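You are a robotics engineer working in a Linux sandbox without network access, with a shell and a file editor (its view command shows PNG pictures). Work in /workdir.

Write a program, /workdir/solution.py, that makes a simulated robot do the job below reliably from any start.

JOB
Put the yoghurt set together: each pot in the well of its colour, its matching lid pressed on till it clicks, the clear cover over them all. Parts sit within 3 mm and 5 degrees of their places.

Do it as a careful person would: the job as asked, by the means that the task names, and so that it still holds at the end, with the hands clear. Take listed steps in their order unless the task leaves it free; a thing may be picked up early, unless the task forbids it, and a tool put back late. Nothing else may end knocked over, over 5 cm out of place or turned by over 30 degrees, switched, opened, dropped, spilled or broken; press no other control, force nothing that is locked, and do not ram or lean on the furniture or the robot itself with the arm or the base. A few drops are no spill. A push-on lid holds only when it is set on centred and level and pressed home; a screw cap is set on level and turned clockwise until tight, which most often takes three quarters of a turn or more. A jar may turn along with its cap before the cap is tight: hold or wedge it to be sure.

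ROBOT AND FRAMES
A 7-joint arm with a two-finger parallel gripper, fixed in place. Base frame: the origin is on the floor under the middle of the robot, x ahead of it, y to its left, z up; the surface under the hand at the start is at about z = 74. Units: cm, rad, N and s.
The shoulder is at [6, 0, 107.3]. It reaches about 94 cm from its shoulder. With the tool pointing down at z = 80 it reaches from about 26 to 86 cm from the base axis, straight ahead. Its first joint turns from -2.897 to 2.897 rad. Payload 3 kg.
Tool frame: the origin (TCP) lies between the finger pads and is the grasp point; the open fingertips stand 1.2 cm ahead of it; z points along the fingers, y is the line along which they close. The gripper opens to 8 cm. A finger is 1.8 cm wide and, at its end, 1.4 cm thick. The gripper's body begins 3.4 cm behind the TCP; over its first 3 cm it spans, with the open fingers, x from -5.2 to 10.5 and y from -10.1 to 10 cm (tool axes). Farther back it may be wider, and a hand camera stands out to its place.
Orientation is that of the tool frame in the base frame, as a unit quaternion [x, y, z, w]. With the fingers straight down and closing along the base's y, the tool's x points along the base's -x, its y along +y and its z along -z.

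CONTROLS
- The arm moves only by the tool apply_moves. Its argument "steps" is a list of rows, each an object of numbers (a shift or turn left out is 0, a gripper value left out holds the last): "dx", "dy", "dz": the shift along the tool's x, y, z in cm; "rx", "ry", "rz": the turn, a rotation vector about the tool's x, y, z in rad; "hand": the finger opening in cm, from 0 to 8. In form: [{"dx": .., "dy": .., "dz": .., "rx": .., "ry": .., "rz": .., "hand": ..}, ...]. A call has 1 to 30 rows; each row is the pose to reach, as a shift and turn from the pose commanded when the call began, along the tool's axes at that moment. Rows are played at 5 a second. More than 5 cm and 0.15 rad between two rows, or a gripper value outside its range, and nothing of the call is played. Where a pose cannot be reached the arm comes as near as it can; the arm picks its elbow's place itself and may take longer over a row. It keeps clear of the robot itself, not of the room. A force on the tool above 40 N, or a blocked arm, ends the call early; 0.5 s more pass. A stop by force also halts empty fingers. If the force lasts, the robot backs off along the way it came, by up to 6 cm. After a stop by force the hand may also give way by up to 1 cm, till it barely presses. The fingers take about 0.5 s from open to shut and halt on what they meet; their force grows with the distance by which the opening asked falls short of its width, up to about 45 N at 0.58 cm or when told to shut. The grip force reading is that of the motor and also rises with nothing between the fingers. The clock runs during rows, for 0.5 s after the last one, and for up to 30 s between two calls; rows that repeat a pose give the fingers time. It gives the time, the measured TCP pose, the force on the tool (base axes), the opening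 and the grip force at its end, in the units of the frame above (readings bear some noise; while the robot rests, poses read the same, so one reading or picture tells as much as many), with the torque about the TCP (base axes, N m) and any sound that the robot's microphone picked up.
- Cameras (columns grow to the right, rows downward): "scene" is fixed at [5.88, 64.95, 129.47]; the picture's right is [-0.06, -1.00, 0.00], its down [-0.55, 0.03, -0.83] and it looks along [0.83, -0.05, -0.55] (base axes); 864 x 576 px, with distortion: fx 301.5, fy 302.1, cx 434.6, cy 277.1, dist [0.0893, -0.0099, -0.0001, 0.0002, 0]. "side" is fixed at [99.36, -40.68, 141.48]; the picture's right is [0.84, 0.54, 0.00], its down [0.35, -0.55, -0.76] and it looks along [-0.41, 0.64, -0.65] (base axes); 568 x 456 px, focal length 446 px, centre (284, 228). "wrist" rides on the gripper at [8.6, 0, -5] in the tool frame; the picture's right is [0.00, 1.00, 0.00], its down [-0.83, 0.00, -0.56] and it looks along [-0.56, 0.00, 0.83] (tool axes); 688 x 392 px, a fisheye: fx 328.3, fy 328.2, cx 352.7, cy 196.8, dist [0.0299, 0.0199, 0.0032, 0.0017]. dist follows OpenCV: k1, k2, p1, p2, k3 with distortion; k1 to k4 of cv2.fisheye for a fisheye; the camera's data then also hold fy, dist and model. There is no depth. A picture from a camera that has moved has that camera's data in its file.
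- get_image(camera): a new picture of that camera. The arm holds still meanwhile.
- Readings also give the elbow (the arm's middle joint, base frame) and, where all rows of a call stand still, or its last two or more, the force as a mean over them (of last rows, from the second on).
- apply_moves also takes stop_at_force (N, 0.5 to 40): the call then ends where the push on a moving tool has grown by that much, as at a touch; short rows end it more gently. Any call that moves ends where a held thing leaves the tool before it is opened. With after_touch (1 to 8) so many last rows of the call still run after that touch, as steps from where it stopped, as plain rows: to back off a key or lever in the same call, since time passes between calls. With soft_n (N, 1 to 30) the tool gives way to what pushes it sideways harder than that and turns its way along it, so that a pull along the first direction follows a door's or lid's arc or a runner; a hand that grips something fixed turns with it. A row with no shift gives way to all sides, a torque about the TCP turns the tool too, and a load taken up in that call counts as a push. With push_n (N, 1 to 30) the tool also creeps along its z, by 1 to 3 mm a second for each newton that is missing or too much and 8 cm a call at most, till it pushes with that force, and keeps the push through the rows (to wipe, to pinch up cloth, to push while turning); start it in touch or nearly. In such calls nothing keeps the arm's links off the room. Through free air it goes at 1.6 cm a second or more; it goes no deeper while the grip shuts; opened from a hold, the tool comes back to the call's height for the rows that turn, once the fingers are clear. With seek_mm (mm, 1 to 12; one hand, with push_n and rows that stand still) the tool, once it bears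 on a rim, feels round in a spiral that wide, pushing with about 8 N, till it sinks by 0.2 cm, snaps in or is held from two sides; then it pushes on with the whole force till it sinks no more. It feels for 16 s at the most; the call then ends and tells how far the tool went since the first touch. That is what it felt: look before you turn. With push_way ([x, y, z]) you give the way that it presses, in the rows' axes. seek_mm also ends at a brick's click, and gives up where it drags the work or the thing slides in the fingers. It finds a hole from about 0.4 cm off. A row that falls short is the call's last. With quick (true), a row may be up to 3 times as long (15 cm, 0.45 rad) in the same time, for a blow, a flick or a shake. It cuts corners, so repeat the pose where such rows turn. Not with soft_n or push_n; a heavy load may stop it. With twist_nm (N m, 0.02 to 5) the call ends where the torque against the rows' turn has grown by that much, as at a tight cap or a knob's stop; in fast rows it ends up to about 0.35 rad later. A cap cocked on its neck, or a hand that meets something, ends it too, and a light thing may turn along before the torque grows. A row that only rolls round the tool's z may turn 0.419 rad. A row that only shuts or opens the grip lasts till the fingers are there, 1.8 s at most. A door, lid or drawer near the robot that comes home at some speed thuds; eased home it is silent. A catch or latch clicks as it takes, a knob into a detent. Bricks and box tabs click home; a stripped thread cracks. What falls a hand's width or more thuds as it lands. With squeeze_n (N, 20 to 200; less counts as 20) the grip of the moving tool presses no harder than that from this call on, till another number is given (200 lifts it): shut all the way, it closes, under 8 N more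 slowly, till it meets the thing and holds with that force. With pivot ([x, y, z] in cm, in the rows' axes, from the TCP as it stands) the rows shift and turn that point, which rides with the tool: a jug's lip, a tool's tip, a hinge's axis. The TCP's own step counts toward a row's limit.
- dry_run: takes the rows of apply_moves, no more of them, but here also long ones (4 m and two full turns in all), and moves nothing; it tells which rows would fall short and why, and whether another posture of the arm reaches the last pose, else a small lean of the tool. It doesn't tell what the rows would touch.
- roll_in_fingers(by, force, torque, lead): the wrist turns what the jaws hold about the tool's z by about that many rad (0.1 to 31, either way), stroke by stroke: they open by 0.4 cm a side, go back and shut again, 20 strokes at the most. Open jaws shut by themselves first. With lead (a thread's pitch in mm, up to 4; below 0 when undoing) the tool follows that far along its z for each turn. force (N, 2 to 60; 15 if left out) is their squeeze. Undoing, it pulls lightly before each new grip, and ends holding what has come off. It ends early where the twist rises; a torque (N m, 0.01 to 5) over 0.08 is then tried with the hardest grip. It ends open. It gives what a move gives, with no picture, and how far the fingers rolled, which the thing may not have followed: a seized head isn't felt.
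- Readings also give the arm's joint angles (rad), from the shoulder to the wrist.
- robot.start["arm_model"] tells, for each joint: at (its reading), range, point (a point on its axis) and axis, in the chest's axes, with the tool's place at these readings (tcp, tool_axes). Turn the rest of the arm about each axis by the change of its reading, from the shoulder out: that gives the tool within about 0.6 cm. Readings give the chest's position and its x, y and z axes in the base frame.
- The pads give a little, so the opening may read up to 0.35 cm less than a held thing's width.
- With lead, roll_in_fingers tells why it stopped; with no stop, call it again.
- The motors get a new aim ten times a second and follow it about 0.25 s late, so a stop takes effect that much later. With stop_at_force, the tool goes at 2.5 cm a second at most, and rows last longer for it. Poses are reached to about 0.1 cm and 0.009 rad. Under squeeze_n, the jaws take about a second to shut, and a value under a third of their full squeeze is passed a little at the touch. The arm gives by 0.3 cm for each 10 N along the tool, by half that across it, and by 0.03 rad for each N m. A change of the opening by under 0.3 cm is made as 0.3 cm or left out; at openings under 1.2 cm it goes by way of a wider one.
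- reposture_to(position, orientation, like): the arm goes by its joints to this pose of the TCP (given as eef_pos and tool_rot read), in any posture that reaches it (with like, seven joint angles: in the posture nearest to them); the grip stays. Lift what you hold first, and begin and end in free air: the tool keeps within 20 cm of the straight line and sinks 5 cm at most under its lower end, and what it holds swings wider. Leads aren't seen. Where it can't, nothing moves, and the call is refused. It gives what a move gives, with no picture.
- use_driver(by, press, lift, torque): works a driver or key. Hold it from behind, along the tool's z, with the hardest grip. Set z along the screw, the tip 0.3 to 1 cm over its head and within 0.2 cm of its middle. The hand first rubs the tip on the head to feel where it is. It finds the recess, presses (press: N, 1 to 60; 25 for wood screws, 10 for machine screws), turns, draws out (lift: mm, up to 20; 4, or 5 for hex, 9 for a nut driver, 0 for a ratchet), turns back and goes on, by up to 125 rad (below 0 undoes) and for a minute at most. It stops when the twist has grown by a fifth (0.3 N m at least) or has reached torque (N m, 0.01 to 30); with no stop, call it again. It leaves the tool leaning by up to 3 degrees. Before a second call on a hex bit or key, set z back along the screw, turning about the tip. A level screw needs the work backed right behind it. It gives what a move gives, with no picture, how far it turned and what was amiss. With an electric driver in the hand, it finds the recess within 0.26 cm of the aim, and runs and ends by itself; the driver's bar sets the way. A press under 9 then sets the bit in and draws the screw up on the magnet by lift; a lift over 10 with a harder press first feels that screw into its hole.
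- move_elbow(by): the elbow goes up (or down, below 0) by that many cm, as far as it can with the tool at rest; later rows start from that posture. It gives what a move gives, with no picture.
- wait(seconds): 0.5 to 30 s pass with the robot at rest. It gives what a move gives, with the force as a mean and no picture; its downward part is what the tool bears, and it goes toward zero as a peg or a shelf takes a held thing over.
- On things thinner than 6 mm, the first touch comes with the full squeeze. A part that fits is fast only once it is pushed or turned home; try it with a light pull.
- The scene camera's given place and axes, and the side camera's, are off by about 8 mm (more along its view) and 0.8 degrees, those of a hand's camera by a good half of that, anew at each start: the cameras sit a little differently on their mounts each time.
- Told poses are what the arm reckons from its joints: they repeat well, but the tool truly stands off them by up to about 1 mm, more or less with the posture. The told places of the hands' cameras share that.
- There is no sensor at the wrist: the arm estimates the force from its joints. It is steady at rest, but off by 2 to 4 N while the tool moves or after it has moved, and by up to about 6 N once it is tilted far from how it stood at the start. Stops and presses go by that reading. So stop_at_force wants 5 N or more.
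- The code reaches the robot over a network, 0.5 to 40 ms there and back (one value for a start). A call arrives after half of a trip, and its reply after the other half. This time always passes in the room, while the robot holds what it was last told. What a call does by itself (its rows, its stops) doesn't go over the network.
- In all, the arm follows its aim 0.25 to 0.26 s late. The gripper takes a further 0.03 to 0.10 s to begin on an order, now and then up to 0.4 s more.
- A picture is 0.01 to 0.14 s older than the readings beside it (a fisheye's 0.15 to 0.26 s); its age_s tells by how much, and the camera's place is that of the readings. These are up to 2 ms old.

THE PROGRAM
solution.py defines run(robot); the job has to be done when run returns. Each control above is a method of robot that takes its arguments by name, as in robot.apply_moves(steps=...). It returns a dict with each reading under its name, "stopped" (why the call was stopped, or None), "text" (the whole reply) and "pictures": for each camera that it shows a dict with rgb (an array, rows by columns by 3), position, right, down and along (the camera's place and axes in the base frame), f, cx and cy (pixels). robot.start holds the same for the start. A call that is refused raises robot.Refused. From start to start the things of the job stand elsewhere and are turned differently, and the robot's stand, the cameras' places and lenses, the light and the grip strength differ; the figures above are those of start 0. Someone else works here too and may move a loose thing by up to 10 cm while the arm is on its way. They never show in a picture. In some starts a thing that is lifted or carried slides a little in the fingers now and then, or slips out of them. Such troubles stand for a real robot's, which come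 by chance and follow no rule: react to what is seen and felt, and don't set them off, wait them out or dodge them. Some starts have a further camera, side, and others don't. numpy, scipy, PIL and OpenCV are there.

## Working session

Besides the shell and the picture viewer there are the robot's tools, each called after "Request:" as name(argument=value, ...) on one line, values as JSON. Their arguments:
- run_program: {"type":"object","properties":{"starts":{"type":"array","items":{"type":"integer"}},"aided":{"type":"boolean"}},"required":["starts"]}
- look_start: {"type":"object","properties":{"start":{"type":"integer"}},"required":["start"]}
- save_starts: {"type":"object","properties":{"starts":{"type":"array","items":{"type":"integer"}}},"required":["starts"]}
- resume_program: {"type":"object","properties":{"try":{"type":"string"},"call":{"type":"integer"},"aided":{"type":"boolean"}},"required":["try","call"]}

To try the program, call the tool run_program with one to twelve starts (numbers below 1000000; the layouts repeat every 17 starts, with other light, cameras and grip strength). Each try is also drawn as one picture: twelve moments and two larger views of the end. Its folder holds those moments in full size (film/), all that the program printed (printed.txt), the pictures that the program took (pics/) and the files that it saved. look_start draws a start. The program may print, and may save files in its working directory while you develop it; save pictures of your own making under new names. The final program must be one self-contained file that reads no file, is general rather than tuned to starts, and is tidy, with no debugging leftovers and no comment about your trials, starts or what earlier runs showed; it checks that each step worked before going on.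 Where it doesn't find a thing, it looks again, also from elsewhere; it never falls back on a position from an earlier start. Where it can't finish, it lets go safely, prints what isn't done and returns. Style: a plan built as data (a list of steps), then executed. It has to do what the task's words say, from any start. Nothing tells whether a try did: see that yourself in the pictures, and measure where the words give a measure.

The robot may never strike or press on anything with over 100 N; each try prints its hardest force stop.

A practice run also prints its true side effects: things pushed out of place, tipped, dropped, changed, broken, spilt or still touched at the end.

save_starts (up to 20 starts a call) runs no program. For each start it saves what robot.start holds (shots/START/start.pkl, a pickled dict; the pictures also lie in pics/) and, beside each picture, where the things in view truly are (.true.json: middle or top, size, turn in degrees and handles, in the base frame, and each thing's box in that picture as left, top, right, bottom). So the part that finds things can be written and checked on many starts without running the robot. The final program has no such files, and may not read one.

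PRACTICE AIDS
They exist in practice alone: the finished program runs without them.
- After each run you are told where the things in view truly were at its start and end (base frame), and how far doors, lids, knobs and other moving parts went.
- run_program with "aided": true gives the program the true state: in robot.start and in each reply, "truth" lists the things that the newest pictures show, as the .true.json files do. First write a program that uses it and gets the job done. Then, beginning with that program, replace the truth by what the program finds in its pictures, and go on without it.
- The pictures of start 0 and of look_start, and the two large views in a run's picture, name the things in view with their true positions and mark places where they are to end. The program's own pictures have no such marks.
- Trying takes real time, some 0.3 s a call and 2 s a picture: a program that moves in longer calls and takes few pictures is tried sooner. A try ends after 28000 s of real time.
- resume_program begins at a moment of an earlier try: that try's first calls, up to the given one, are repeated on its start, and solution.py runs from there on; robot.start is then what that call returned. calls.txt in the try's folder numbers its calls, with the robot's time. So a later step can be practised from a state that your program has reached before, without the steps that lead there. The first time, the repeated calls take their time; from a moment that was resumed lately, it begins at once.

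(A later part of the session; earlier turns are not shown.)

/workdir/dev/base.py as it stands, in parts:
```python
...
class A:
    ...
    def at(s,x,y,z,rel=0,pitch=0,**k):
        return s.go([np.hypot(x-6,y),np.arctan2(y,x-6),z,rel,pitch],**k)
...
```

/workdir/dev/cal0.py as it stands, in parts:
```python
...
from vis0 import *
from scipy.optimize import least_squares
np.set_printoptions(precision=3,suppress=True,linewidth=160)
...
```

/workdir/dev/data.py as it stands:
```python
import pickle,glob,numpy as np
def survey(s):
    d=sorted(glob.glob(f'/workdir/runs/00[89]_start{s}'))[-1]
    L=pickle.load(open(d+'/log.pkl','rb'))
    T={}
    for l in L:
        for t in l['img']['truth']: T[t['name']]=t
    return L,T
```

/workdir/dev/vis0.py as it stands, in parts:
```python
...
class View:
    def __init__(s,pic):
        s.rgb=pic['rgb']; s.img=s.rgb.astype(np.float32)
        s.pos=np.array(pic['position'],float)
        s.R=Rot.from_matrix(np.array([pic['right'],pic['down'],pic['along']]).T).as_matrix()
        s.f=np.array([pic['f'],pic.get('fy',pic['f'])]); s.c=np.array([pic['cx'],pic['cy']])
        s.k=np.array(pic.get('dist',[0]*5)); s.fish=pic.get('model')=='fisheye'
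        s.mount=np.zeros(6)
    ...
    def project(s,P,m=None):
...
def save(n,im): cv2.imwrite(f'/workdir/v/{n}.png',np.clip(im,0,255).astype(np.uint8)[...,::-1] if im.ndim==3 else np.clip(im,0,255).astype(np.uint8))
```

View /workdir/v/a.png

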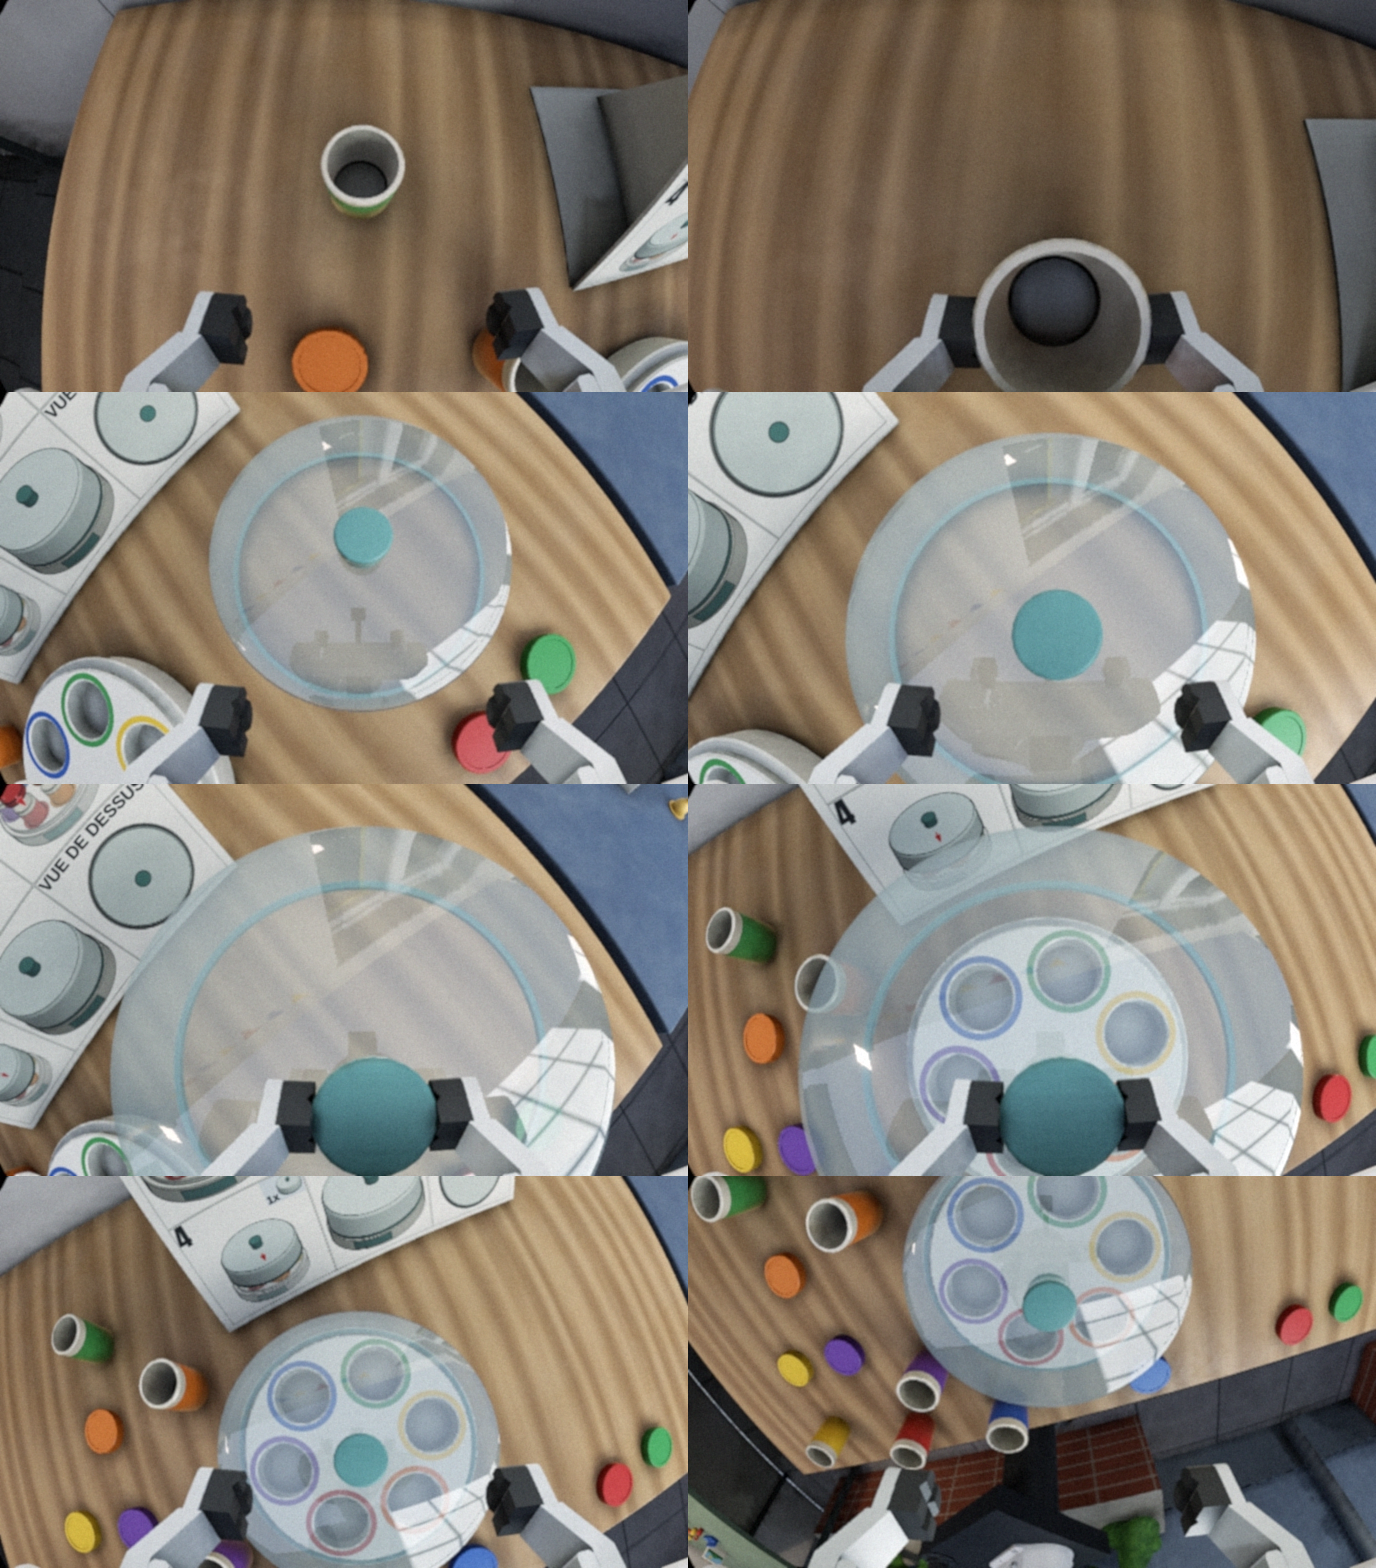

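```bash
cd /workdir; cat > dev/t.py <<'E'
import sys; sys.path.insert(0,'/workdir/dev')
from data import *; from vis0 import *
COL=dict(red=(220,0,0),orange=(255,140,0),yellow=(200,200,0),green=(0,160,0),blue=(0,60,220),purple=(130,0,160))
def chroma(c):
    c=c/c.max(-1,keepdims=True).clip(1)
    return np.stack([c[...,0]-(c[...,1]+c[...,2])/2,(c[...,1]-c[...,2])*.866],-1)
ims=[np.full((700,700,3),255,np.uint8) for i in range(2)]
px=lambda q:(int(330+q[0]*330),int(370-q[1]*330))
rng=np.random.default_rng(0)
for s in range(17):
    L,T=survey(s); V=[View(l['img']['pictures']['wrist']) for l in L]
    m=np.array(T['yoghurt maker']['centre']); m[2]=79.5
    def col(v,P):
        uv=v.project(np.array(P,float))
        if not(10<uv[0]<678 and 10<uv[1]<280): return None
        u,w=uv.astype(int); return v.img[w-2:w+3,u-2:u+3].mean((0,1))
    W=np.median([c for c in (col(v,m) for v in V) if c is not None],0)
    pts=[]
    for v in V:
        for n,t in T.items():
            k=n.split()[0]; P=np.array(t['centre'])
            if 'lid' in n: P[2]=75.5; pts.append((col(v,P),COL[k],-1))
            if 'dome' in n: P[2]=83.8; pts.append((col(v,P),(0,170,170),-1))
            if 'stone' in n:
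                d=v.pos[:2]-P[:2]
                if np.hypot(*d)>15: P[:2]+=2.4*d/np.hypot(*d); pts.append((col(v,P),COL[k],1))
            if 'lid' in n:
                P=np.array(t['centre']); P[:2]+=4.5*(m[:2]-P[:2])[::-1]*[1,-1]/np.hypot(*(m[:2]-P[:2])); P[2]=74; pts.append((col(v,P),(120,120,120),2))
    print(s,W.round(),np.median([c for c,k,f in pts if c is not None and f==2],0).round())
    for c,k,f in pts:
        if c is None: continue
        for im,g in zip(ims,(1,W/W.max())): cv2.circle(im,px(chroma(c/g)),2 if f!=1 else 3,k,f if f!=2 else -1)
for im in ims: cv2.drawMarker(im,px((0,0)),(0,0,0))
save('a',np.hstack(ims))
E
python dev/t.py
```

```text
0 [248. 225. 211.] [204. 154. 109.]
1 [234. 232. 240.] [166. 131. 102.]
2 [203. 211. 214.] [135. 110.  85.]
3 [208. 216. 222.] [149. 137. 105.]
4 [234. 248. 254.] [174. 155. 138.]
5 [226. 226. 227.] [158. 133. 105.]
6 [183. 182. 183.] [123.  92.  68.]
7 [233. 244. 254.] [169. 141. 116.]
8 [195. 198. 195.] [142. 117.  85.]
9 [244. 243. 242.] [176. 141. 101.]
10 [234. 235. 233.] [172. 140. 100.]
11 [252. 246. 238.] [187. 146.  99.]
12 [254. 254. 251.] [194. 163. 125.]
13 [236. 240. 244.] [194. 165. 136.]
14 [241. 230. 216.] [182. 140.  97.]
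15 [254. 251. 246.] [207. 172. 127.]
16 [241. 237. 231.] [152. 118.  88.]
```

View /workdir/v/a.png

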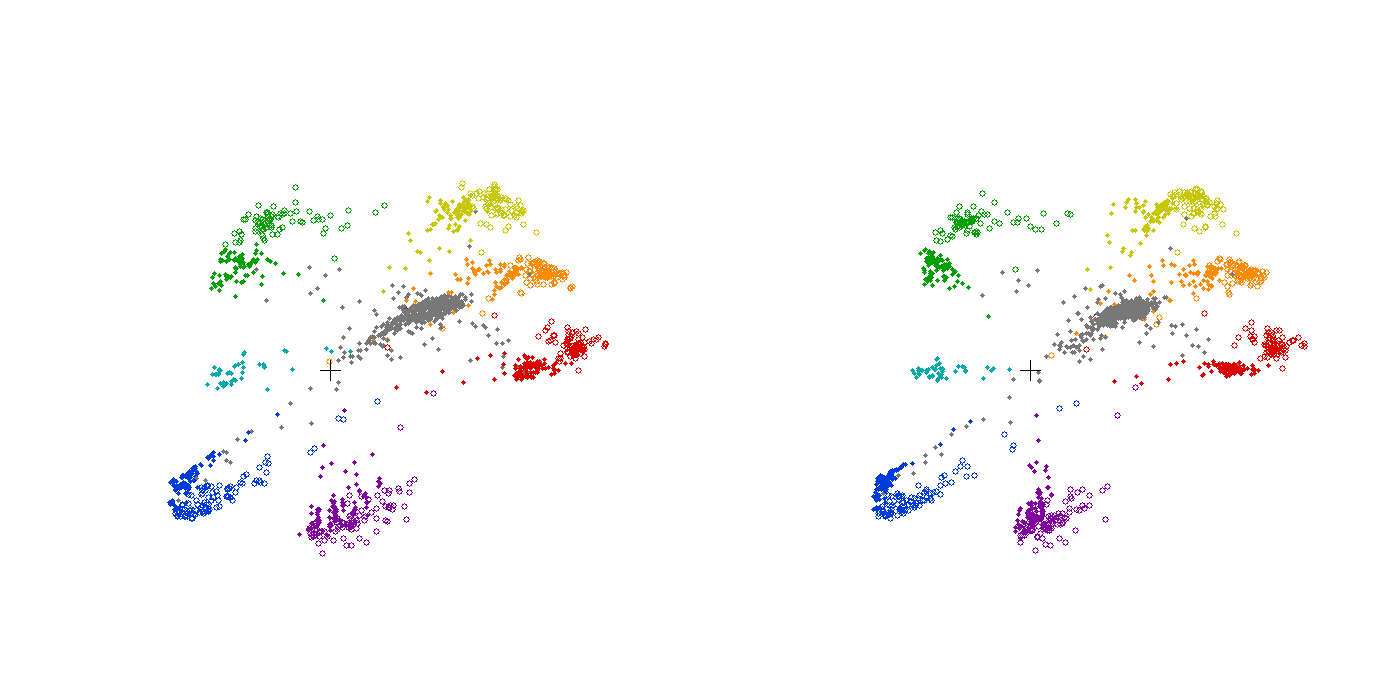

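```bash
mkdir -p /workdir/src; cd /workdir; cat > src/a_head.py <<'E'
"""Puts the yoghurt set together: pots into their wells, lids onto the pots, the cover over all.

Everything is found with the wrist camera, which is first calibrated on the maker's coloured rings.
Units are cm, rad and N. A thing's place is the middle of its top (for the cover: of its knob's top).
"""
from collections import namedtuple
from dataclasses import dataclass, field

import cv2
import numpy as np
from scipy import ndimage
from scipy.optimize import least_squares
from scipy.spatial.transform import Rotation

UP = np.array([0.0, 0.0, 1.0])

# ---------------------------------------------------------------- the set

COLOURS = ("red", "orange", "yellow", "green", "blue", "purple")
HUES = dict(red=3, orange=25, yellow=50, green=124, teal=180, blue=220, purple=273)  # degrees

TABLE_GUESS = 74.0
MAKER_RADIUS, MAKER_HEIGHT = 11.8, 5.5
WELL_CIRCLE, RING_RADII = 7.2, (2.8, 3.25)
LEAFLET_WIDTH, LEAFLET_DEPTH, LEAFLET_HEIGHT, LEAFLET_LEAN = 42.0, 19.3, 26.5, 0.47

# width: between the fingers; hold: the height of the part that they take;
# seat: how far the top stands over the maker's deck in the end; lean: of the hand that seats it;
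# solids: upright cylinders (radius, top, bottom), measured down from the top.
Kind = namedtuple("Kind", "name height width hold seat lean solids")
POT = Kind("pot", 7.0, 5.0, 2.5, 4.8, 0.3, ((2.5, 0.0, 7.0),))
LID = Kind("lid", 1.5, 5.6, 1.5, 5.2, 0.3, ((2.8, 0.0, 1.5),))
COVER = Kind("cover", 9.8, 3.6, 2.3, 8.8, 0.9, ((1.8, 0.0, 2.3), (11.35, 2.3, 9.8)))

Pose = namedtuple("Pose", "at axes", defaults=(np.eye(3),))


def turned(vector):
    return Rotation.from_rotvec(vector).as_matrix()


def heading(angle):
    angle = np.asarray(angle, float)
    return np.stack([np.cos(angle), np.sin(angle), np.zeros_like(angle)], -1)


def circle(count):
    return heading(np.arange(count) * 2 * np.pi / count)


def apart(a, b):
    """The level distance between points."""
    return np.linalg.norm((np.asarray(a) - b)[..., :2], axis=-1)


def well_offset(index):
    return WELL_CIRCLE * heading(index * np.pi / 3)


def hull_points(kind, pose, count=24):
    """Points round the upper and lower edges of a thing's solids."""
    rings = [radius * circle(count) - depth * UP for radius, *depths in kind.solids for depth in depths]
    return pose.at + np.concatenate(rings) @ pose.axes.T


def finger_boxes(opening):
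    """The fingers as boxes (x, y and z ranges) in the tool frame."""
    half = opening / 2
    return [box for side in (1, -1) for box in (
        ((-1.0, 1.0), (side * half, side * (half + 1.45)), (-0.9, 1.2)),
        ((-1.1, 1.1), (side * (half + 0.3), side * (half + 2.6)), (-3.4, -0.9)))]


def box_points(box, spacing=np.inf):
    """Points on the faces of a box; its corners alone if no spacing is given."""
    lines = [np.linspace(a, b, 2 + int(abs(b - a) / spacing)) for a, b in box]
    grid = np.stack(np.meshgrid(*lines, indexing="ij"), -1)
    shell = np.ones(grid.shape[:3], bool)
    shell[1:-1, 1:-1, 1:-1] = False
    return grid[shell]

E
cat > src/b_vision.py <<'E'

# ---------------------------------------------------------------- pictures

@dataclass
class Lens:
    """What is learnt about the wrist camera: its shift and turn on the mount, and its colour cast."""
    mount: np.ndarray = field(default_factory=lambda: np.zeros(6))
    gain: np.ndarray = field(default_factory=lambda: np.ones(3, np.float32))


class View:
    """A fisheye picture from the wrist, with the tool's pose and a mask of what is hidden."""

    def __init__(self, picture, lens, tool, opening):
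        self.lens, self.tool = lens, tool
        self.rgb = cv2.GaussianBlur(np.asarray(picture["rgb"], np.float32), (0, 0), 0.6)
        axes = np.array([picture["right"], picture["down"], picture["along"]]).T
        self.told = Pose(np.array(picture["position"], float), Rotation.from_matrix(axes).as_matrix())
        self.focal = np.array([picture["f"], picture.get("fy", picture["f"])])
        self.middle = np.array([picture["cx"], picture["cy"]])
        self.distortion = np.r_[1.0, picture["dist"][:4]][::-1]
        self.clear = np.zeros(self.rgb.shape[:2], np.uint8)
        self.clear[3:-5, 3:-3] = 1
        for box in finger_boxes(opening):
            self.hide(tool.at + box_points(box) @ tool.axes.T)

    def camera(self, mount=None):
        mount = self.lens.mount if mount is None else mount
        return Pose(self.told.at + self.told.axes @ mount[:3], self.told.axes @ turned(mount[3:]))

    def project(self, points, mount=None):
        camera = self.camera(mount)
        ray = (points - camera.at) @ camera.axes
        across = np.maximum(np.hypot(ray[..., 0], ray[..., 1]), 1e-9)
        angle = np.arctan2(across, ray[..., 2])
        scale = angle * np.polyval(self.distortion, angle * angle) / across
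        return ray[..., :2] * scale[..., None] * self.focal + self.middle

    def hide(self, points):
        """Masks the convex body that these points span."""
        outline = cv2.convexHull(np.clip(self.project(points), -3000, 3000).round().astype(np.int32))
        cv2.fillConvexPoly(self.clear, outline, 0)
        cv2.polylines(self.clear, [outline], True, 0, 5)

    def read(self, pixels):
        """The colours at an array (rows, columns, 2) of pixels, and which of them can be seen."""
        pixels = np.clip(pixels, -10, 3000).astype(np.float32)
        rgb = cv2.remap(self.rgb, pixels, None, cv2.INTER_LINEAR) * self.lens.gain
        return rgb, cv2.remap(self.clear, pixels, None, cv2.INTER_NEAREST) > 0


def colours_at(views, points):
    """The colours that the views show at these points, as one list."""
    readings = [view.read(view.project(points)[None]) for view in views]
    return np.concatenate([rgb[seen] for rgb, seen in readings])


def chroma(rgb):
    """Hue and saturation as a complex number."""
    red, green, blue = np.moveaxis(rgb, -1, 0)
    peak = np.maximum(np.maximum(red, green), blue) + 12
    return (red - (green + blue) / 2 + 0.866j * (green - blue)) / peak


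def shade(rgb, channel):
    """How white, how strongly coloured, or how like a named colour something is; about 0 to 1."""
    if channel == "white":
        return np.log(np.minimum(np.minimum(rgb[..., 0], rgb[..., 1]), rgb[..., 2]) + 25) / 2
    if channel == "coloured":
        return np.abs(chroma(rgb))
    along = chroma(rgb) * np.complex64(np.exp(-1j * np.radians(HUES[channel])))
    return np.maximum(along.real - 1.5 * np.abs(along.imag), 0)


# ---------------------------------------------------------------- fitting outlines

# A level circle on a thing. The channel falls (sign 1) or rises (sign -1) outward across it.
# side: it shows where the wall under it faces the camera (1), faces away (-1), or all round (0).
Edge = namedtuple("Edge", "channel middle radius sign side")
Trace = namedtuple("Trace", "view points pixels normals tried")
Fit = namedtuple("Fit", "pose share count mount")  # share and count: of outline points that are met


def edges_of(kind, colour):
    if kind is POT:
        return [Edge("white", 0 * UP, 2.05, -1, 0)]
    if kind is LID:
        return [Edge(colour, -0.1 * UP, 2.78, 1, -1), Edge(colour, -1.5 * UP, 2.8, 1, 1)]
    return [Edge("teal", -0.1 * UP, 1.78, 1, -1), Edge("teal", -2.3 * UP, 1.8, 1, 1)]


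def ring_edges(channels):
    return [Edge(channel, well_offset(index), radius, sign, 0)
            for index, channel in enumerate(channels) for radius, sign in zip(RING_RADII, (-1, 1))]


def trace(view, edge, pose, reach, mount):
    """Looks for the edge in the picture, within reach of where the pose puts it."""
    outward = circle(int(36 + 4 * edge.radius))
    local = edge.middle + edge.radius * outward
    points, outward = pose.at + local @ pose.axes.T, outward @ pose.axes.T
    sight = view.camera(mount).at - points
    pixels = view.project(points, mount)
    normals = (np.roll(pixels, -1, 0) - np.roll(pixels, 1, 0))[:, ::-1] * [1, -1]
    normals /= np.maximum(np.linalg.norm(normals, axis=1, keepdims=True), 1e-9)
    normals *= np.sign((normals * (pixels - pixels.mean(0))).sum())
    span = max(2.0, reach * view.focal[0] / np.linalg.norm(sight, axis=1).mean())
    offsets = np.arange(-span - 2, span + 2.01, 0.5)
    rgb, seen = view.read(pixels[:, None] + normals[:, None] * offsets[:, None])
    tried = seen.all(1) & (edge.side * (sight * outward).sum(1) >= 0)
    slope = -2 * edge.sign * ndimage.gaussian_filter1d(shade(rgb, edge.channel), 2, axis=1, order=1)
    best = 4 + np.argmax((slope * np.exp(-0.5 * (offsets / span) ** 2))[:, 4:-4], axis=1)
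    before, peak, after = (slope[np.arange(len(best)), best + step] for step in (-1, 0, 1))
    shift = np.clip(0.5 * (after - before) / np.maximum(2 * peak - before - after, 1e-6), -1, 1)
    found = tried & (peak > 0.015)
    if found.any():
        found &= peak > 0.35 * np.median(peak[found])
    pixels = pixels + normals * (offsets[best] + 0.5 * shift)[:, None]
    return Trace(view, local[found], pixels[found], normals[found], tried.sum())


def fit(edges, pose, views, free=(0, 1), axes=np.eye(3), reaches=(0.7, 0.3, 0.15)):
    """Moves a pose till its edges lie on those in the pictures.

    free lists what may change: 0 to 2 shift along the axes, 3 to 5 turn about them, 6 to 11 the mount.
    """
    mount, free = views[0].lens.mount, list(free)

    def moved(values):
        change = np.zeros(12)
        change[free] = values
        return (Pose(pose.at + axes @ change[:3], turned(axes @ change[3:6]) @ pose.axes),
                mount + change[6:])

    def misses(values):
        now, now_mount = moved(values)
        return np.concatenate([
            ((t.view.project(now.at + t.points @ now.axes.T, now_mount) - t.pixels) * t.normals).sum(1)
            for t in traces])

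    for reach in reaches:
        traces = []
        for view in views:
            _, points, pixels, normals, tried = zip(*(trace(view, e, pose, reach, mount) for e in edges))
            traces.append(Trace(view, *map(np.concatenate, (points, pixels, normals)), sum(tried)))
        tried = sum(t.tried for t in traces)
        traces = [t for t in traces if len(t.points)]
        if sum(len(t.points) for t in traces) < 10:
            return Fit(pose, 0.0, 0, mount)
        result = least_squares(misses, np.zeros(len(free)), loss="cauchy", f_scale=0.3 + 2 * reach,
                               x_scale="jac", max_nfev=25, xtol=1e-4, ftol=1e-4)
        pose, mount = moved(result.x)
    count = int((np.abs(result.fun) < 1.2).sum())
    return Fit(pose, count / tried, count, mount)


# ---------------------------------------------------------------- searching

class Plan:
    """Maps, as seen from above, of a square piece of a level plane."""

    def __init__(self, middle, half, cell=0.3):
        self.cell = cell
        steps = np.arange(-half, half, cell)
        self.points = np.stack(np.meshgrid(middle[0] + steps, middle[1] + steps, middle[2], indexing="ij"),
                               -1)[:, :, 0]

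    def photo(self, view):
        """The picture laid onto the plane, and where it shows the plane steeply enough."""
        rgb, seen = view.read(view.project(self.points))
        camera = view.camera().at
        return rgb, seen & (apart(self.points, camera) < 1.7 * (camera[2] - self.points[..., 2]))

    def shifted(self, image, offset):
        """At each cell, the value that lies this far from it."""
        move = np.float32([[1, 0, -offset[1] / self.cell], [0, 1, -offset[0] / self.cell]])
        return cv2.warpAffine(np.float32(image), move, image.shape[::-1])

    def contrast(self, image, seen, radius, others):
        """By how much a circle outshines those of the other radii, in its weaker directions."""
        lit, dull = np.where(seen, image, -1), np.where(seen, image, 9)
        gaps = [self.shifted(lit, radius * way) - np.max([self.shifted(dull, r * way) for r in others], 0)
                for way in circle(12)]
        return np.sort(np.maximum(gaps, 0), axis=0)[:8].mean(0)

    def peaks(self, maps, count):
        """The best places, going by the two best maps at each."""
        score = ndimage.gaussian_filter(np.sort(maps, axis=0)[-2:].mean(0), 1.0)
        tops = (score == ndimage.maximum_filter(score, int(4 / self.cell))) & (score > 0.02)
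        return self.points[tops][np.argsort(-score[tops])[:count]]


def find_maker(views, middle, half):
    """The maker's pose, roughly: the best six coloured rings on a hexagon in any one picture."""
    plan, best, pose = Plan(middle, half), 0.03, None
    for view in views:
        rgb, seen = plan.photo(view)
        image = np.where(seen, shade(rgb, "coloured"), 0)
        rings = sum(np.clip(plan.shifted(image, np.mean(RING_RADII) * way) - plan.shifted(image, 3.8 * way),
                            -0.1, 0.3) for way in circle(16)) / 16
        for angle in np.radians(np.arange(0, 60, 3)):
            wells = [plan.shifted(rings, WELL_CIRCLE * heading(angle + i * np.pi / 3)) for i in range(6)]
            score = (np.mean(wells, 0) + np.min(wells, 0)) / 2
            if score.max() > best:
                best, pose = score.max(), Pose(plan.points[score == score.max()][0], turned(angle * UP))
    return pose


def ring_colours(views, maker):
    """The colours of the six rings in their order, each colour being used once."""
    likeness = []
    for index in range(6):
        ring = well_offset(index) + np.mean(RING_RADII) * circle(36)
        rgb = colours_at(views, maker.at + ring @ maker.axes.T)
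        likeness.append([shade(rgb, colour).sum() for colour in COLOURS])
    return [COLOURS[i] for i in linear_sum_assignment(np.array(likeness), maximize=True)[1]]


def pot_colour(views, top):
    """The colour of the pot that stands here, from the side that faces each camera; or None."""
    samples = [np.zeros((0, 3))]
    for view in views:
        way = view.camera().at - top
        if np.hypot(*way[:2]) > 0.3 * way[2]:
            wall = 2.4 * heading(np.arctan2(way[1], way[0]) + np.linspace(-0.6, 0.6, 5))
            samples.append(colours_at([view], top + np.concatenate([wall - d * UP for d in (2.5, 3.2, 4)])))
    rgb = np.concatenate(samples)
    if len(rgb) < 8:
        return None
    likeness = {colour: np.median(shade(rgb, colour)) for colour in COLOURS}
    colour = max(likeness, key=likeness.get)
    return colour if likeness[colour] > 0.2 else None


def find_things(kind, colours, views, middle, half):
    """Searches a square round middle for upright things of one kind; gives {colour: Fit}."""
    sunk = {POT: 0.0, LID: 0.75, COVER: 1.0}[kind]
    plan = Plan(middle - sunk * UP, half)
    photos = [plan.photo(view) for view in views]
    channels = {POT: ["white"], LID: colours, COVER: ["teal"]}[kind]
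    radii = {POT: (2.25, (1.5, 3.4)), LID: (2.1, (3.9,)), COVER: (1.2, (3.0,))}[kind]
    found = {}
    for channel in channels:
        maps = [plan.contrast(shade(rgb, channel), seen, *radii) for rgb, seen in photos]
        for place in plan.peaks(maps, 10 if kind is POT else 3):
            near = sorted(views, key=lambda view: -maps[views.index(view)][
                tuple(np.argwhere(apart(plan.points, place) < 1e-6)[0])])[:3]
            sighting = fit(edges_of(kind, channel), Pose(place + sunk * UP), near)
            colour = {POT: pot_colour(views, sighting.pose.at), LID: channel, COVER: colours[0]}[kind]
            print('   cand', kind.name, channel, colour, sighting.pose.at.round(1), round(sighting.share, 2), sighting.count) if DEBUG else None
            if colour in colours and sighting.share > 0.55 and sighting.count > 20:
                if colour not in found or sighting.count > found[colour].count:
                    found[colour] = sighting
    return found

E
sed -i 's/from scipy.optimize import least_squares/from scipy.optimize import least_squares, linear_sum_assignment/' src/a_head.py
cat > dev/lib.py <<'E'
import sys,glob,pickle,time; sys.path.insert(0,'/workdir/dev')
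DEBUG=False
exec(''.join(open(f).read() for f in sorted(glob.glob('/workdir/src/*.py'))))
from data import survey
from vis0 import save
np.set_printoptions(precision=3,suppress=True,linewidth=170)
def mkview(l,lens):
    m=l['move']
    return View(l['img']['pictures']['wrist'],lens,Pose(np.array(m['eef_pos']),Rotation.from_quat(m['tool_rot']).as_matrix()),m['grip_width'])
def top(t):
    p=np.array(t['centre'],float); p[2]=t['foot_top_z'][1]; return p
def tname(kind,c): return {POT:f'{c} stoneware pot',LID:f'{c} pot lid',COVER:'clear dome cover'}[kind]
E
cat > dev/t_survey.py <<'E'
from lib import *
import lib
out={}
for s in map(int,sys.argv[1:]):
    L,T=survey(s); lens=Lens(); V=[mkview(l,lens) for l in L]; t0=time.time()
    mk=find_maker(V[:8],np.array([45,25,79.5]),60); t1=time.time()
    w=np.median(colours_at(V,mk.at+1.5*circle(8)),0); lens.gain=np.float32(w.mean()/w)
    cols=ring_colours(V,mk)
    f=fit(ring_edges(cols),mk,V,free=(0,1,5,6,7,8,9,10,11),reaches=(1.0,.6,.3,.15)); lens.mount=f.mount; t2=time.time()
    print(s,'maker err',(f.pose.at-top(T['yoghurt maker']))[:2],cols[0],'share %.2f'%f.share,f.count,f.mount,'t %.1f %.1f'%(t1-t0,t2-t1))
    msg=[]
    for kind in (POT,LID,COVER):
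        cs=COLOURS if kind is not COVER else ('clear',)
        F=find_things(kind,cs,V[:8],np.array([45,25,74+kind.height]),70)
        for c in cs:
            if c not in F: msg.append(f'MISSING {c} {kind.name}'); continue
            e=apart(F[c].pose.at,top(T[tname(kind,c)]))
            if e>.2 or F[c].share<.75: msg.append(f'{c} {kind.name} e={e:.2f} sh={F[c].share:.2f} n={F[c].count}')
    print('    ',msg,'t %.1f'%(time.time()-t2))
    pickle.dump((lens.mount,lens.gain,f.pose.at,f.pose.axes,cols),open(f'/workdir/dev/cal{s}.pkl','wb'))
E
cd dev; (python t_survey.py 0 1 2 3 4 5 6 7 8 > /tmp/o1 2>&1 & python t_survey.py 9 10 11 12 13 14 15 16 > /tmp/o2 2>&1; wait); cat /tmp/o1 /tmp/o2
```

```text
0 maker err [-0.083  0.044] red share 0.90 4833 [-0.068  0.616 -0.571 -0.005 -0.001  0.007] t 1.0 1.0
     ['green pot e=0.29 sh=0.91 n=120', 'MISSING orange lid', 'MISSING green lid', 'MISSING purple lid', 'clear cover e=0.12 sh=0.72 n=93'] t 5.2
1 maker err [0.06  0.122] green share 0.95 4818 [-0.014 -0.274 -0.609 -0.001  0.005  0.006] t 1.3 1.1
     ['yellow lid e=0.24 sh=0.93 n=131', 'MISSING green lid', 'blue lid e=0.35 sh=0.57 n=81', 'MISSING purple lid', 'clear cover e=0.23 sh=0.65 n=84'] t 6.3
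2 maker err [-0.12   0.008] green share 0.92 4464 [ 0.435 -0.183 -0.463 -0.009 -0.001  0.008] t 1.2 1.1
     ['purple pot e=0.21 sh=0.88 n=116', 'orange lid e=0.06 sh=0.73 n=103', 'MISSING green lid', 'purple lid e=0.18 sh=0.60 n=84', 'MISSING clear cover'] t 6.3
3 maker err [0.015 0.184] blue share 0.98 3922 [-0.008  0.12  -0.228  0.014 -0.003 -0.001] t 1.4 1.8
     ['orange pot e=0.22 sh=0.96 n=127', 'MISSING green pot', 'red lid e=66.44 sh=0.99 n=140', 'orange lid e=0.22 sh=1.00 n=141', 'green lid e=0.22 sh=0.64 n=90', 'purple lid e=0.17 sh=0.65 n=91', 'clear cover e=0.21 sh=0.74 n=96'] t 7.8
4 maker err [-0.131  0.066] purple share 0.90 4030 [ 0.56  -0.217  0.163 -0.004 -0.001  0.002] t 2.2 1.8
     ['orange pot e=0.11 sh=0.74 n=98', 'green pot e=0.09 sh=0.73 n=97', 'green lid e=0.40 sh=0.70 n=99', 'blue lid e=0.21 sh=0.62 n=88'] t 10.7
5 maker err [ 0.015 -0.013] green share 0.85 4442 [-0.469 -0.025  0.052 -0.011  0.004  0.001] t 2.4 1.4
     ['orange pot e=0.03 sh=0.73 n=97', 'green pot e=0.03 sh=0.61 n=48', 'MISSING green lid', 'blue lid e=0.08 sh=0.74 n=105', 'purple lid e=0.05 sh=0.68 n=96'] t 10.6
6 maker err [0.051 0.055] red share 0.91 4486 [ 0.275 -0.127  0.553  0.003  0.003  0.005] t 2.2 1.3
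     ['green pot e=0.27 sh=0.86 n=49', 'orange lid e=36.04 sh=0.75 n=106', 'MISSING green lid', 'MISSING blue lid', 'MISSING purple lid', 'MISSING clear cover'] t 10.2
7 maker err [ 0.076 -0.001] green share 0.92 4891 [ 0.454 -0.233  0.153  0.003  0.002  0.008] t 1.6 1.1
     ['green lid e=0.50 sh=0.56 n=79', 'blue lid e=0.33 sh=0.59 n=83', 'MISSING purple lid'] t 9.7
8 maker err [-0.011  0.014] green share 0.94 5090 [ 0.223 -0.104 -0.193 -0.007  0.001  0.001] t 1.4 0.5
     ['MISSING green lid', 'blue lid e=0.17 sh=0.57 n=81', 'MISSING purple lid', 'clear cover e=0.04 sh=0.71 n=91'] t 8.8
9 maker err [-0.053  0.046] green share 0.92 4439 [ 0.392 -0.045 -0.499  0.006  0.005  0.003] t 1.0 0.8
     ['MISSING green pot', 'MISSING green lid', 'MISSING blue lid', 'MISSING purple lid', 'MISSING clear cover'] t 5.0
10 maker err [-0.007 -0.053] yellow share 0.89 4427 [ 0.604  0.362  0.123 -0.008 -0.002  0.003] t 1.2 0.9
     ['MISSING green lid', 'MISSING blue lid', 'MISSING purple lid', 'MISSING clear cover'] t 6.6
11 maker err [-0.045  0.028] green share 0.92 4744 [-0.084  0.178 -0.325  0.003  0.    -0.002] t 1.3 1.0
     ['green pot e=0.10 sh=0.73 n=97', 'MISSING green lid', 'blue lid e=0.11 sh=0.65 n=91', 'MISSING purple lid', 'MISSING clear cover'] t 5.8
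12 maker err [-0.061  0.12 ] red share 0.98 5011 [ 0.133  0.032  1.103 -0.002 -0.001 -0.01 ] t 1.2 0.9
     ['MISSING green pot', 'MISSING blue pot', 'orange lid e=14.34 sh=0.57 n=81', 'green lid e=0.30 sh=0.57 n=80', 'blue lid e=0.19 sh=0.70 n=98', 'purple lid e=0.16 sh=0.55 n=78'] t 6.4
13 maker err [-0.003 -0.061] green share 0.92 4746 [ 0.16  -0.422  0.905 -0.014 -0.003 -0.001] t 1.8 0.8
     ['MISSING green pot', 'MISSING green lid', 'blue lid e=0.20 sh=0.62 n=87', 'MISSING purple lid'] t 10.5
14 maker err [ 0.075 -0.039] green share 0.92 4554 [ 0.338  0.518  0.545 -0.004 -0.    -0.004] t 2.2 0.9
     ['MISSING green pot', 'orange lid e=0.19 sh=0.71 n=87', 'MISSING green lid', 'blue lid e=0.07 sh=0.60 n=84', 'MISSING purple lid', 'MISSING clear cover'] t 9.8
15 maker err [0.011 0.051] green share 0.93 4697 [ 0.315 -0.611  0.601 -0.012  0.008  0.002] t 2.2 1.1
     ['MISSING green pot', 'MISSING green lid', 'blue lid e=0.24 sh=0.78 n=110', 'MISSING purple lid'] t 10.1
16 maker err [ 0.002 -0.   ] red share 0.91 4776 [ 0.428  0.128 -0.162  0.006 -0.003 -0.008] t 2.2 1.4
     ['purple pot e=0.05 sh=0.73 n=96', 'MISSING green lid', 'blue lid e=0.07 sh=0.67 n=94', 'purple lid e=0.02 sh=0.67 n=95', 'clear cover e=0.31 sh=0.67 n=35'] t 10.7
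```

```bash
cd /workdir; python - <<'E'
s=open('src/b_vision.py').read()
s=s.replace("    return np.maximum(along.real - 1.5 * np.abs(along.imag), 0)\n","    return along.real - np.abs(along.imag)\n")
s=s.replace('''    likeness = {colour: np.median(shade(rgb, colour)) for colour in COLOURS}
    colour = max(likeness, key=likeness.get)
    return colour if likeness[colour] > 0.2 else None
''','''    likeness = {colour: np.median(shade(rgb, colour)) for colour in COLOURS}
    colour = max(likeness, key=likeness.get)
    return colour if likeness[colour] > 0.12 else None
''')
s=s.replace("maps = [plan.contrast(shade(rgb, channel), seen, *radii)","maps = [plan.contrast(np.maximum(shade(rgb, channel), 0), seen, *radii)")
s=s.replace("likeness.append([shade(rgb, colour).sum() for colour in COLOURS])","likeness.append([np.maximum(shade(rgb, colour), 0).sum() for colour in COLOURS])")
open('src/b_vision.py','w').write(s)
E
cat > dev/t_geom.py <<'E'
from lib import *
# calibrate radii and heights of edges from many views
L=pickle.load(open('/workdir/runs/006_start8/log.pkl','rb'))
lens=Lens(); lens.mount,lens.gain=pickle.load(open('cal8.pkl','rb'))[:2]
def study(edges,pose,views,name):
    f=fit(edges,pose,views,free=(0,1))
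    for e in edges:
        tr=[trace(v,e,f.pose,.25,lens.mount) for v in views]
        def res(x): return np.concatenate([((t.view.project(f.pose.at+[x[0],x[1],x[2]]+e.middle+(t.points-e.middle)*(1+x[3]/e.radius))-t.pixels)*t.normals).sum(1) for t in tr])
        r=least_squares(res,np.zeros(4),loss='cauchy',f_scale=.5)
        print(name,e.side,'dx,dy,dz,dr',r.x,'mad %.2f'%np.median(abs(r.fun)),len(r.fun),'share %.2f'%f.share)
for s in (8,2,9,12,0):
    Ls,T=survey(s); lens.mount,lens.gain=pickle.load(open(f'cal{s}.pkl','rb'))[:2]
    V=[mkview(l,lens) for l in Ls]
    for kind in (POT,LID,COVER):
        R=[]
        cs=COLOURS if kind is not COVER else ['clear']
        for c in cs:
            p=top(T[tname(kind,c)]); vs=[v for v in V if apart(v.camera().at,p)<1.3*(v.camera().at[2]-p[2])]
            if len(vs)<2: continue
            ed=edges_of(kind,c); f=fit(ed,Pose(p),vs)
            tr=[(e,trace(v,e,f.pose,.25,lens.mount)) for v in vs for e in ed]
            def res(x): return np.concatenate([((t.view.project(f.pose.at+[x[0],x[1],0]+e.middle+(t.points-e.middle)*(1+x[2+(e.side>0)]/e.radius))-t.pixels)*t.normals).sum(1) for e,t in tr])
            r=least_squares(res,np.zeros(4),loss='cauchy',f_scale=.5); R.append(f'{c[:3]} {r.x[2]:.2f} {r.x[3]:.2f} ({f.share:.2f})')
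        print(s,kind.name,R)
Ls,T=survey(8); lens.mount,lens.gain=pickle.load(open('cal8.pkl','rb'))[:2]
for ids,kind,c in (((0,1,2),POT,'red'),((10,11,12),POT,'orange'),((20,21,22),LID,'red'),((31,32,33),LID,'orange')):
    vs=[mkview(L[i],lens) for i in ids]; p=top(T[tname(kind,c)])
    for v in vs: f=fit(edges_of(kind,c),Pose(p),[v]); print('  ',f.pose.at-p,f.share)
    study(edges_of(kind,c),Pose(p),vs,c+kind.name)
E
cd dev; python t_geom.py
```

```text
8 pot ['red 0.03 0.00 (0.96)', 'ora -0.02 0.00 (0.86)', 'yel -0.02 0.00 (1.00)', 'gre -0.03 0.00 (0.97)', 'blu -0.04 0.00 (0.81)', 'pur -0.04 0.00 (0.90)']
8 lid ['red 0.01 0.01 (0.99)', 'ora 0.13 0.04 (0.88)', 'yel 0.15 0.03 (0.93)', 'gre -0.02 -0.13 (0.93)', 'blu -0.01 -0.09 (1.00)', 'pur 0.06 -0.11 (0.94)']
8 cover []
2 pot ['red -0.07 0.00 (0.88)', 'ora -0.08 0.00 (0.99)', 'yel -0.09 0.00 (0.92)', 'blu -0.06 0.00 (0.92)', 'pur -0.04 0.00 (0.94)']
2 lid ['red 0.09 -0.03 (0.88)', 'ora 0.18 0.00 (0.83)', 'yel 0.16 -0.03 (0.88)', 'gre -0.02 -0.10 (0.91)', 'blu 0.04 -0.04 (0.97)', 'pur 0.06 -0.14 (0.93)']
2 cover ['cle -0.01 -0.19 (0.82)']
9 pot ['red -0.05 0.00 (0.95)', 'ora -0.07 0.00 (1.00)', 'yel -0.08 0.00 (0.95)', 'gre -0.04 0.00 (1.00)', 'blu -0.04 0.00 (0.98)', 'pur -0.04 0.00 (0.90)']
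9 lid ['red 0.03 -0.06 (0.89)', 'ora 0.14 0.04 (0.99)', 'yel 0.14 -0.03 (0.94)', 'gre -0.00 -0.17 (0.83)', 'blu -0.02 -0.18 (0.88)', 'pur 0.03 -0.13 (0.95)']
9 cover ['cle -0.01 -0.24 (0.74)']
12 pot ['red 0.02 0.00 (0.95)', 'ora -0.02 0.00 (1.00)', 'yel -0.03 0.00 (1.00)', 'gre -0.00 0.00 (1.00)', 'blu -0.00 0.00 (1.00)', 'pur -0.02 0.00 (1.00)']
12 lid ['red 0.02 -0.01 (1.00)', 'ora 0.12 -0.04 (0.65)', 'yel 0.20 -0.07 (0.84)', 'gre 0.00 -0.13 (1.00)', 'blu 0.00 -0.09 (1.00)', 'pur 0.01 -0.08 (0.93)']
12 cover []
0 pot ['red -0.03 0.00 (0.99)', 'ora -0.08 0.00 (0.89)', 'yel -0.07 0.00 (0.96)', 'blu -0.03 0.00 (1.00)', 'pur -0.06 0.00 (0.96)']
0 lid ['red 0.03 -0.05 (0.99)', 'ora 0.12 0.02 (0.72)', 'yel 0.16 -0.05 (0.86)', 'gre -0.04 -0.18 (0.91)', 'blu 0.04 -0.09 (0.99)', 'pur 0.06 -0.11 (0.93)']
0 cover []
   [-0.063 -0.136  0.   ] 0.5454545454545454
   [-0.052 -0.124  0.   ] 0.4772727272727273
   [-0.114 -0.143  0.   ] 0.6206896551724138
redpot 0 dx,dy,dz,dr [ 0.02   0.083 -0.013  0.072] mad 0.26 104 share 0.51
   [-0.028 -0.134  0.   ] 0.5
   [-0.041 -0.135  0.   ] 0.4090909090909091
   [-0.095 -0.173  0.   ] 0.5333333333333333
orangepot 0 dx,dy,dz,dr [ 0.01   0.119 -0.039  0.085] mad 0.19 96 share 0.49
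   [-0.014 -0.06   0.   ] 0.851063829787234
   [-0.05  -0.047  0.   ] 0.9565217391304348
   [-0.057 -0.025  0.   ] 0.851063829787234
redlid -1 dx,dy,dz,dr [-0.024  0.007  0.016  0.029] mad 0.32 84 share 0.88
redlid 1 dx,dy,dz,dr [ 0.036 -0.    -0.051  0.013] mad 0.19 53 share 0.88
   [-0.071  0.056  0.   ] 0.6382978723404256
   [-0.102 -0.034  0.   ] 0.574468085106383
   [-0.058 -0.063  0.   ] 0.5106382978723404
orangelid -1 dx,dy,dz,dr [0.018 0.053 0.009 0.056] mad 0.44 84 share 0.48
orangelid 1 dx,dy,dz,dr [ 0.026  0.031 -0.037  0.027] mad 0.41 57 share 0.48
```

```bash
cd /workdir/dev; cat > t.py <<'E'
from lib import *
L=pickle.load(open('/workdir/runs/006_start8/log.pkl','rb'))
lens=Lens(); lens.mount,lens.gain=pickle.load(open('cal8.pkl','rb'))[:2]
im=lambda i:L[i]['img']['pictures']['wrist']['rgb']
Z=lambda a:cv2.resize(a,None,fx=3,fy=3,interpolation=cv2.INTER_NEAREST)
a=np.hstack([Z(im(32)[180:340,250:460]),Z(im(11)[180:340,250:460])])
b=np.hstack([Z(im(35)[222:382,250:460]),Z(im(36)[222:382,250:460])])
save('a',np.vstack([a,b]))
E
python t.py
```

```text
(no output)
```

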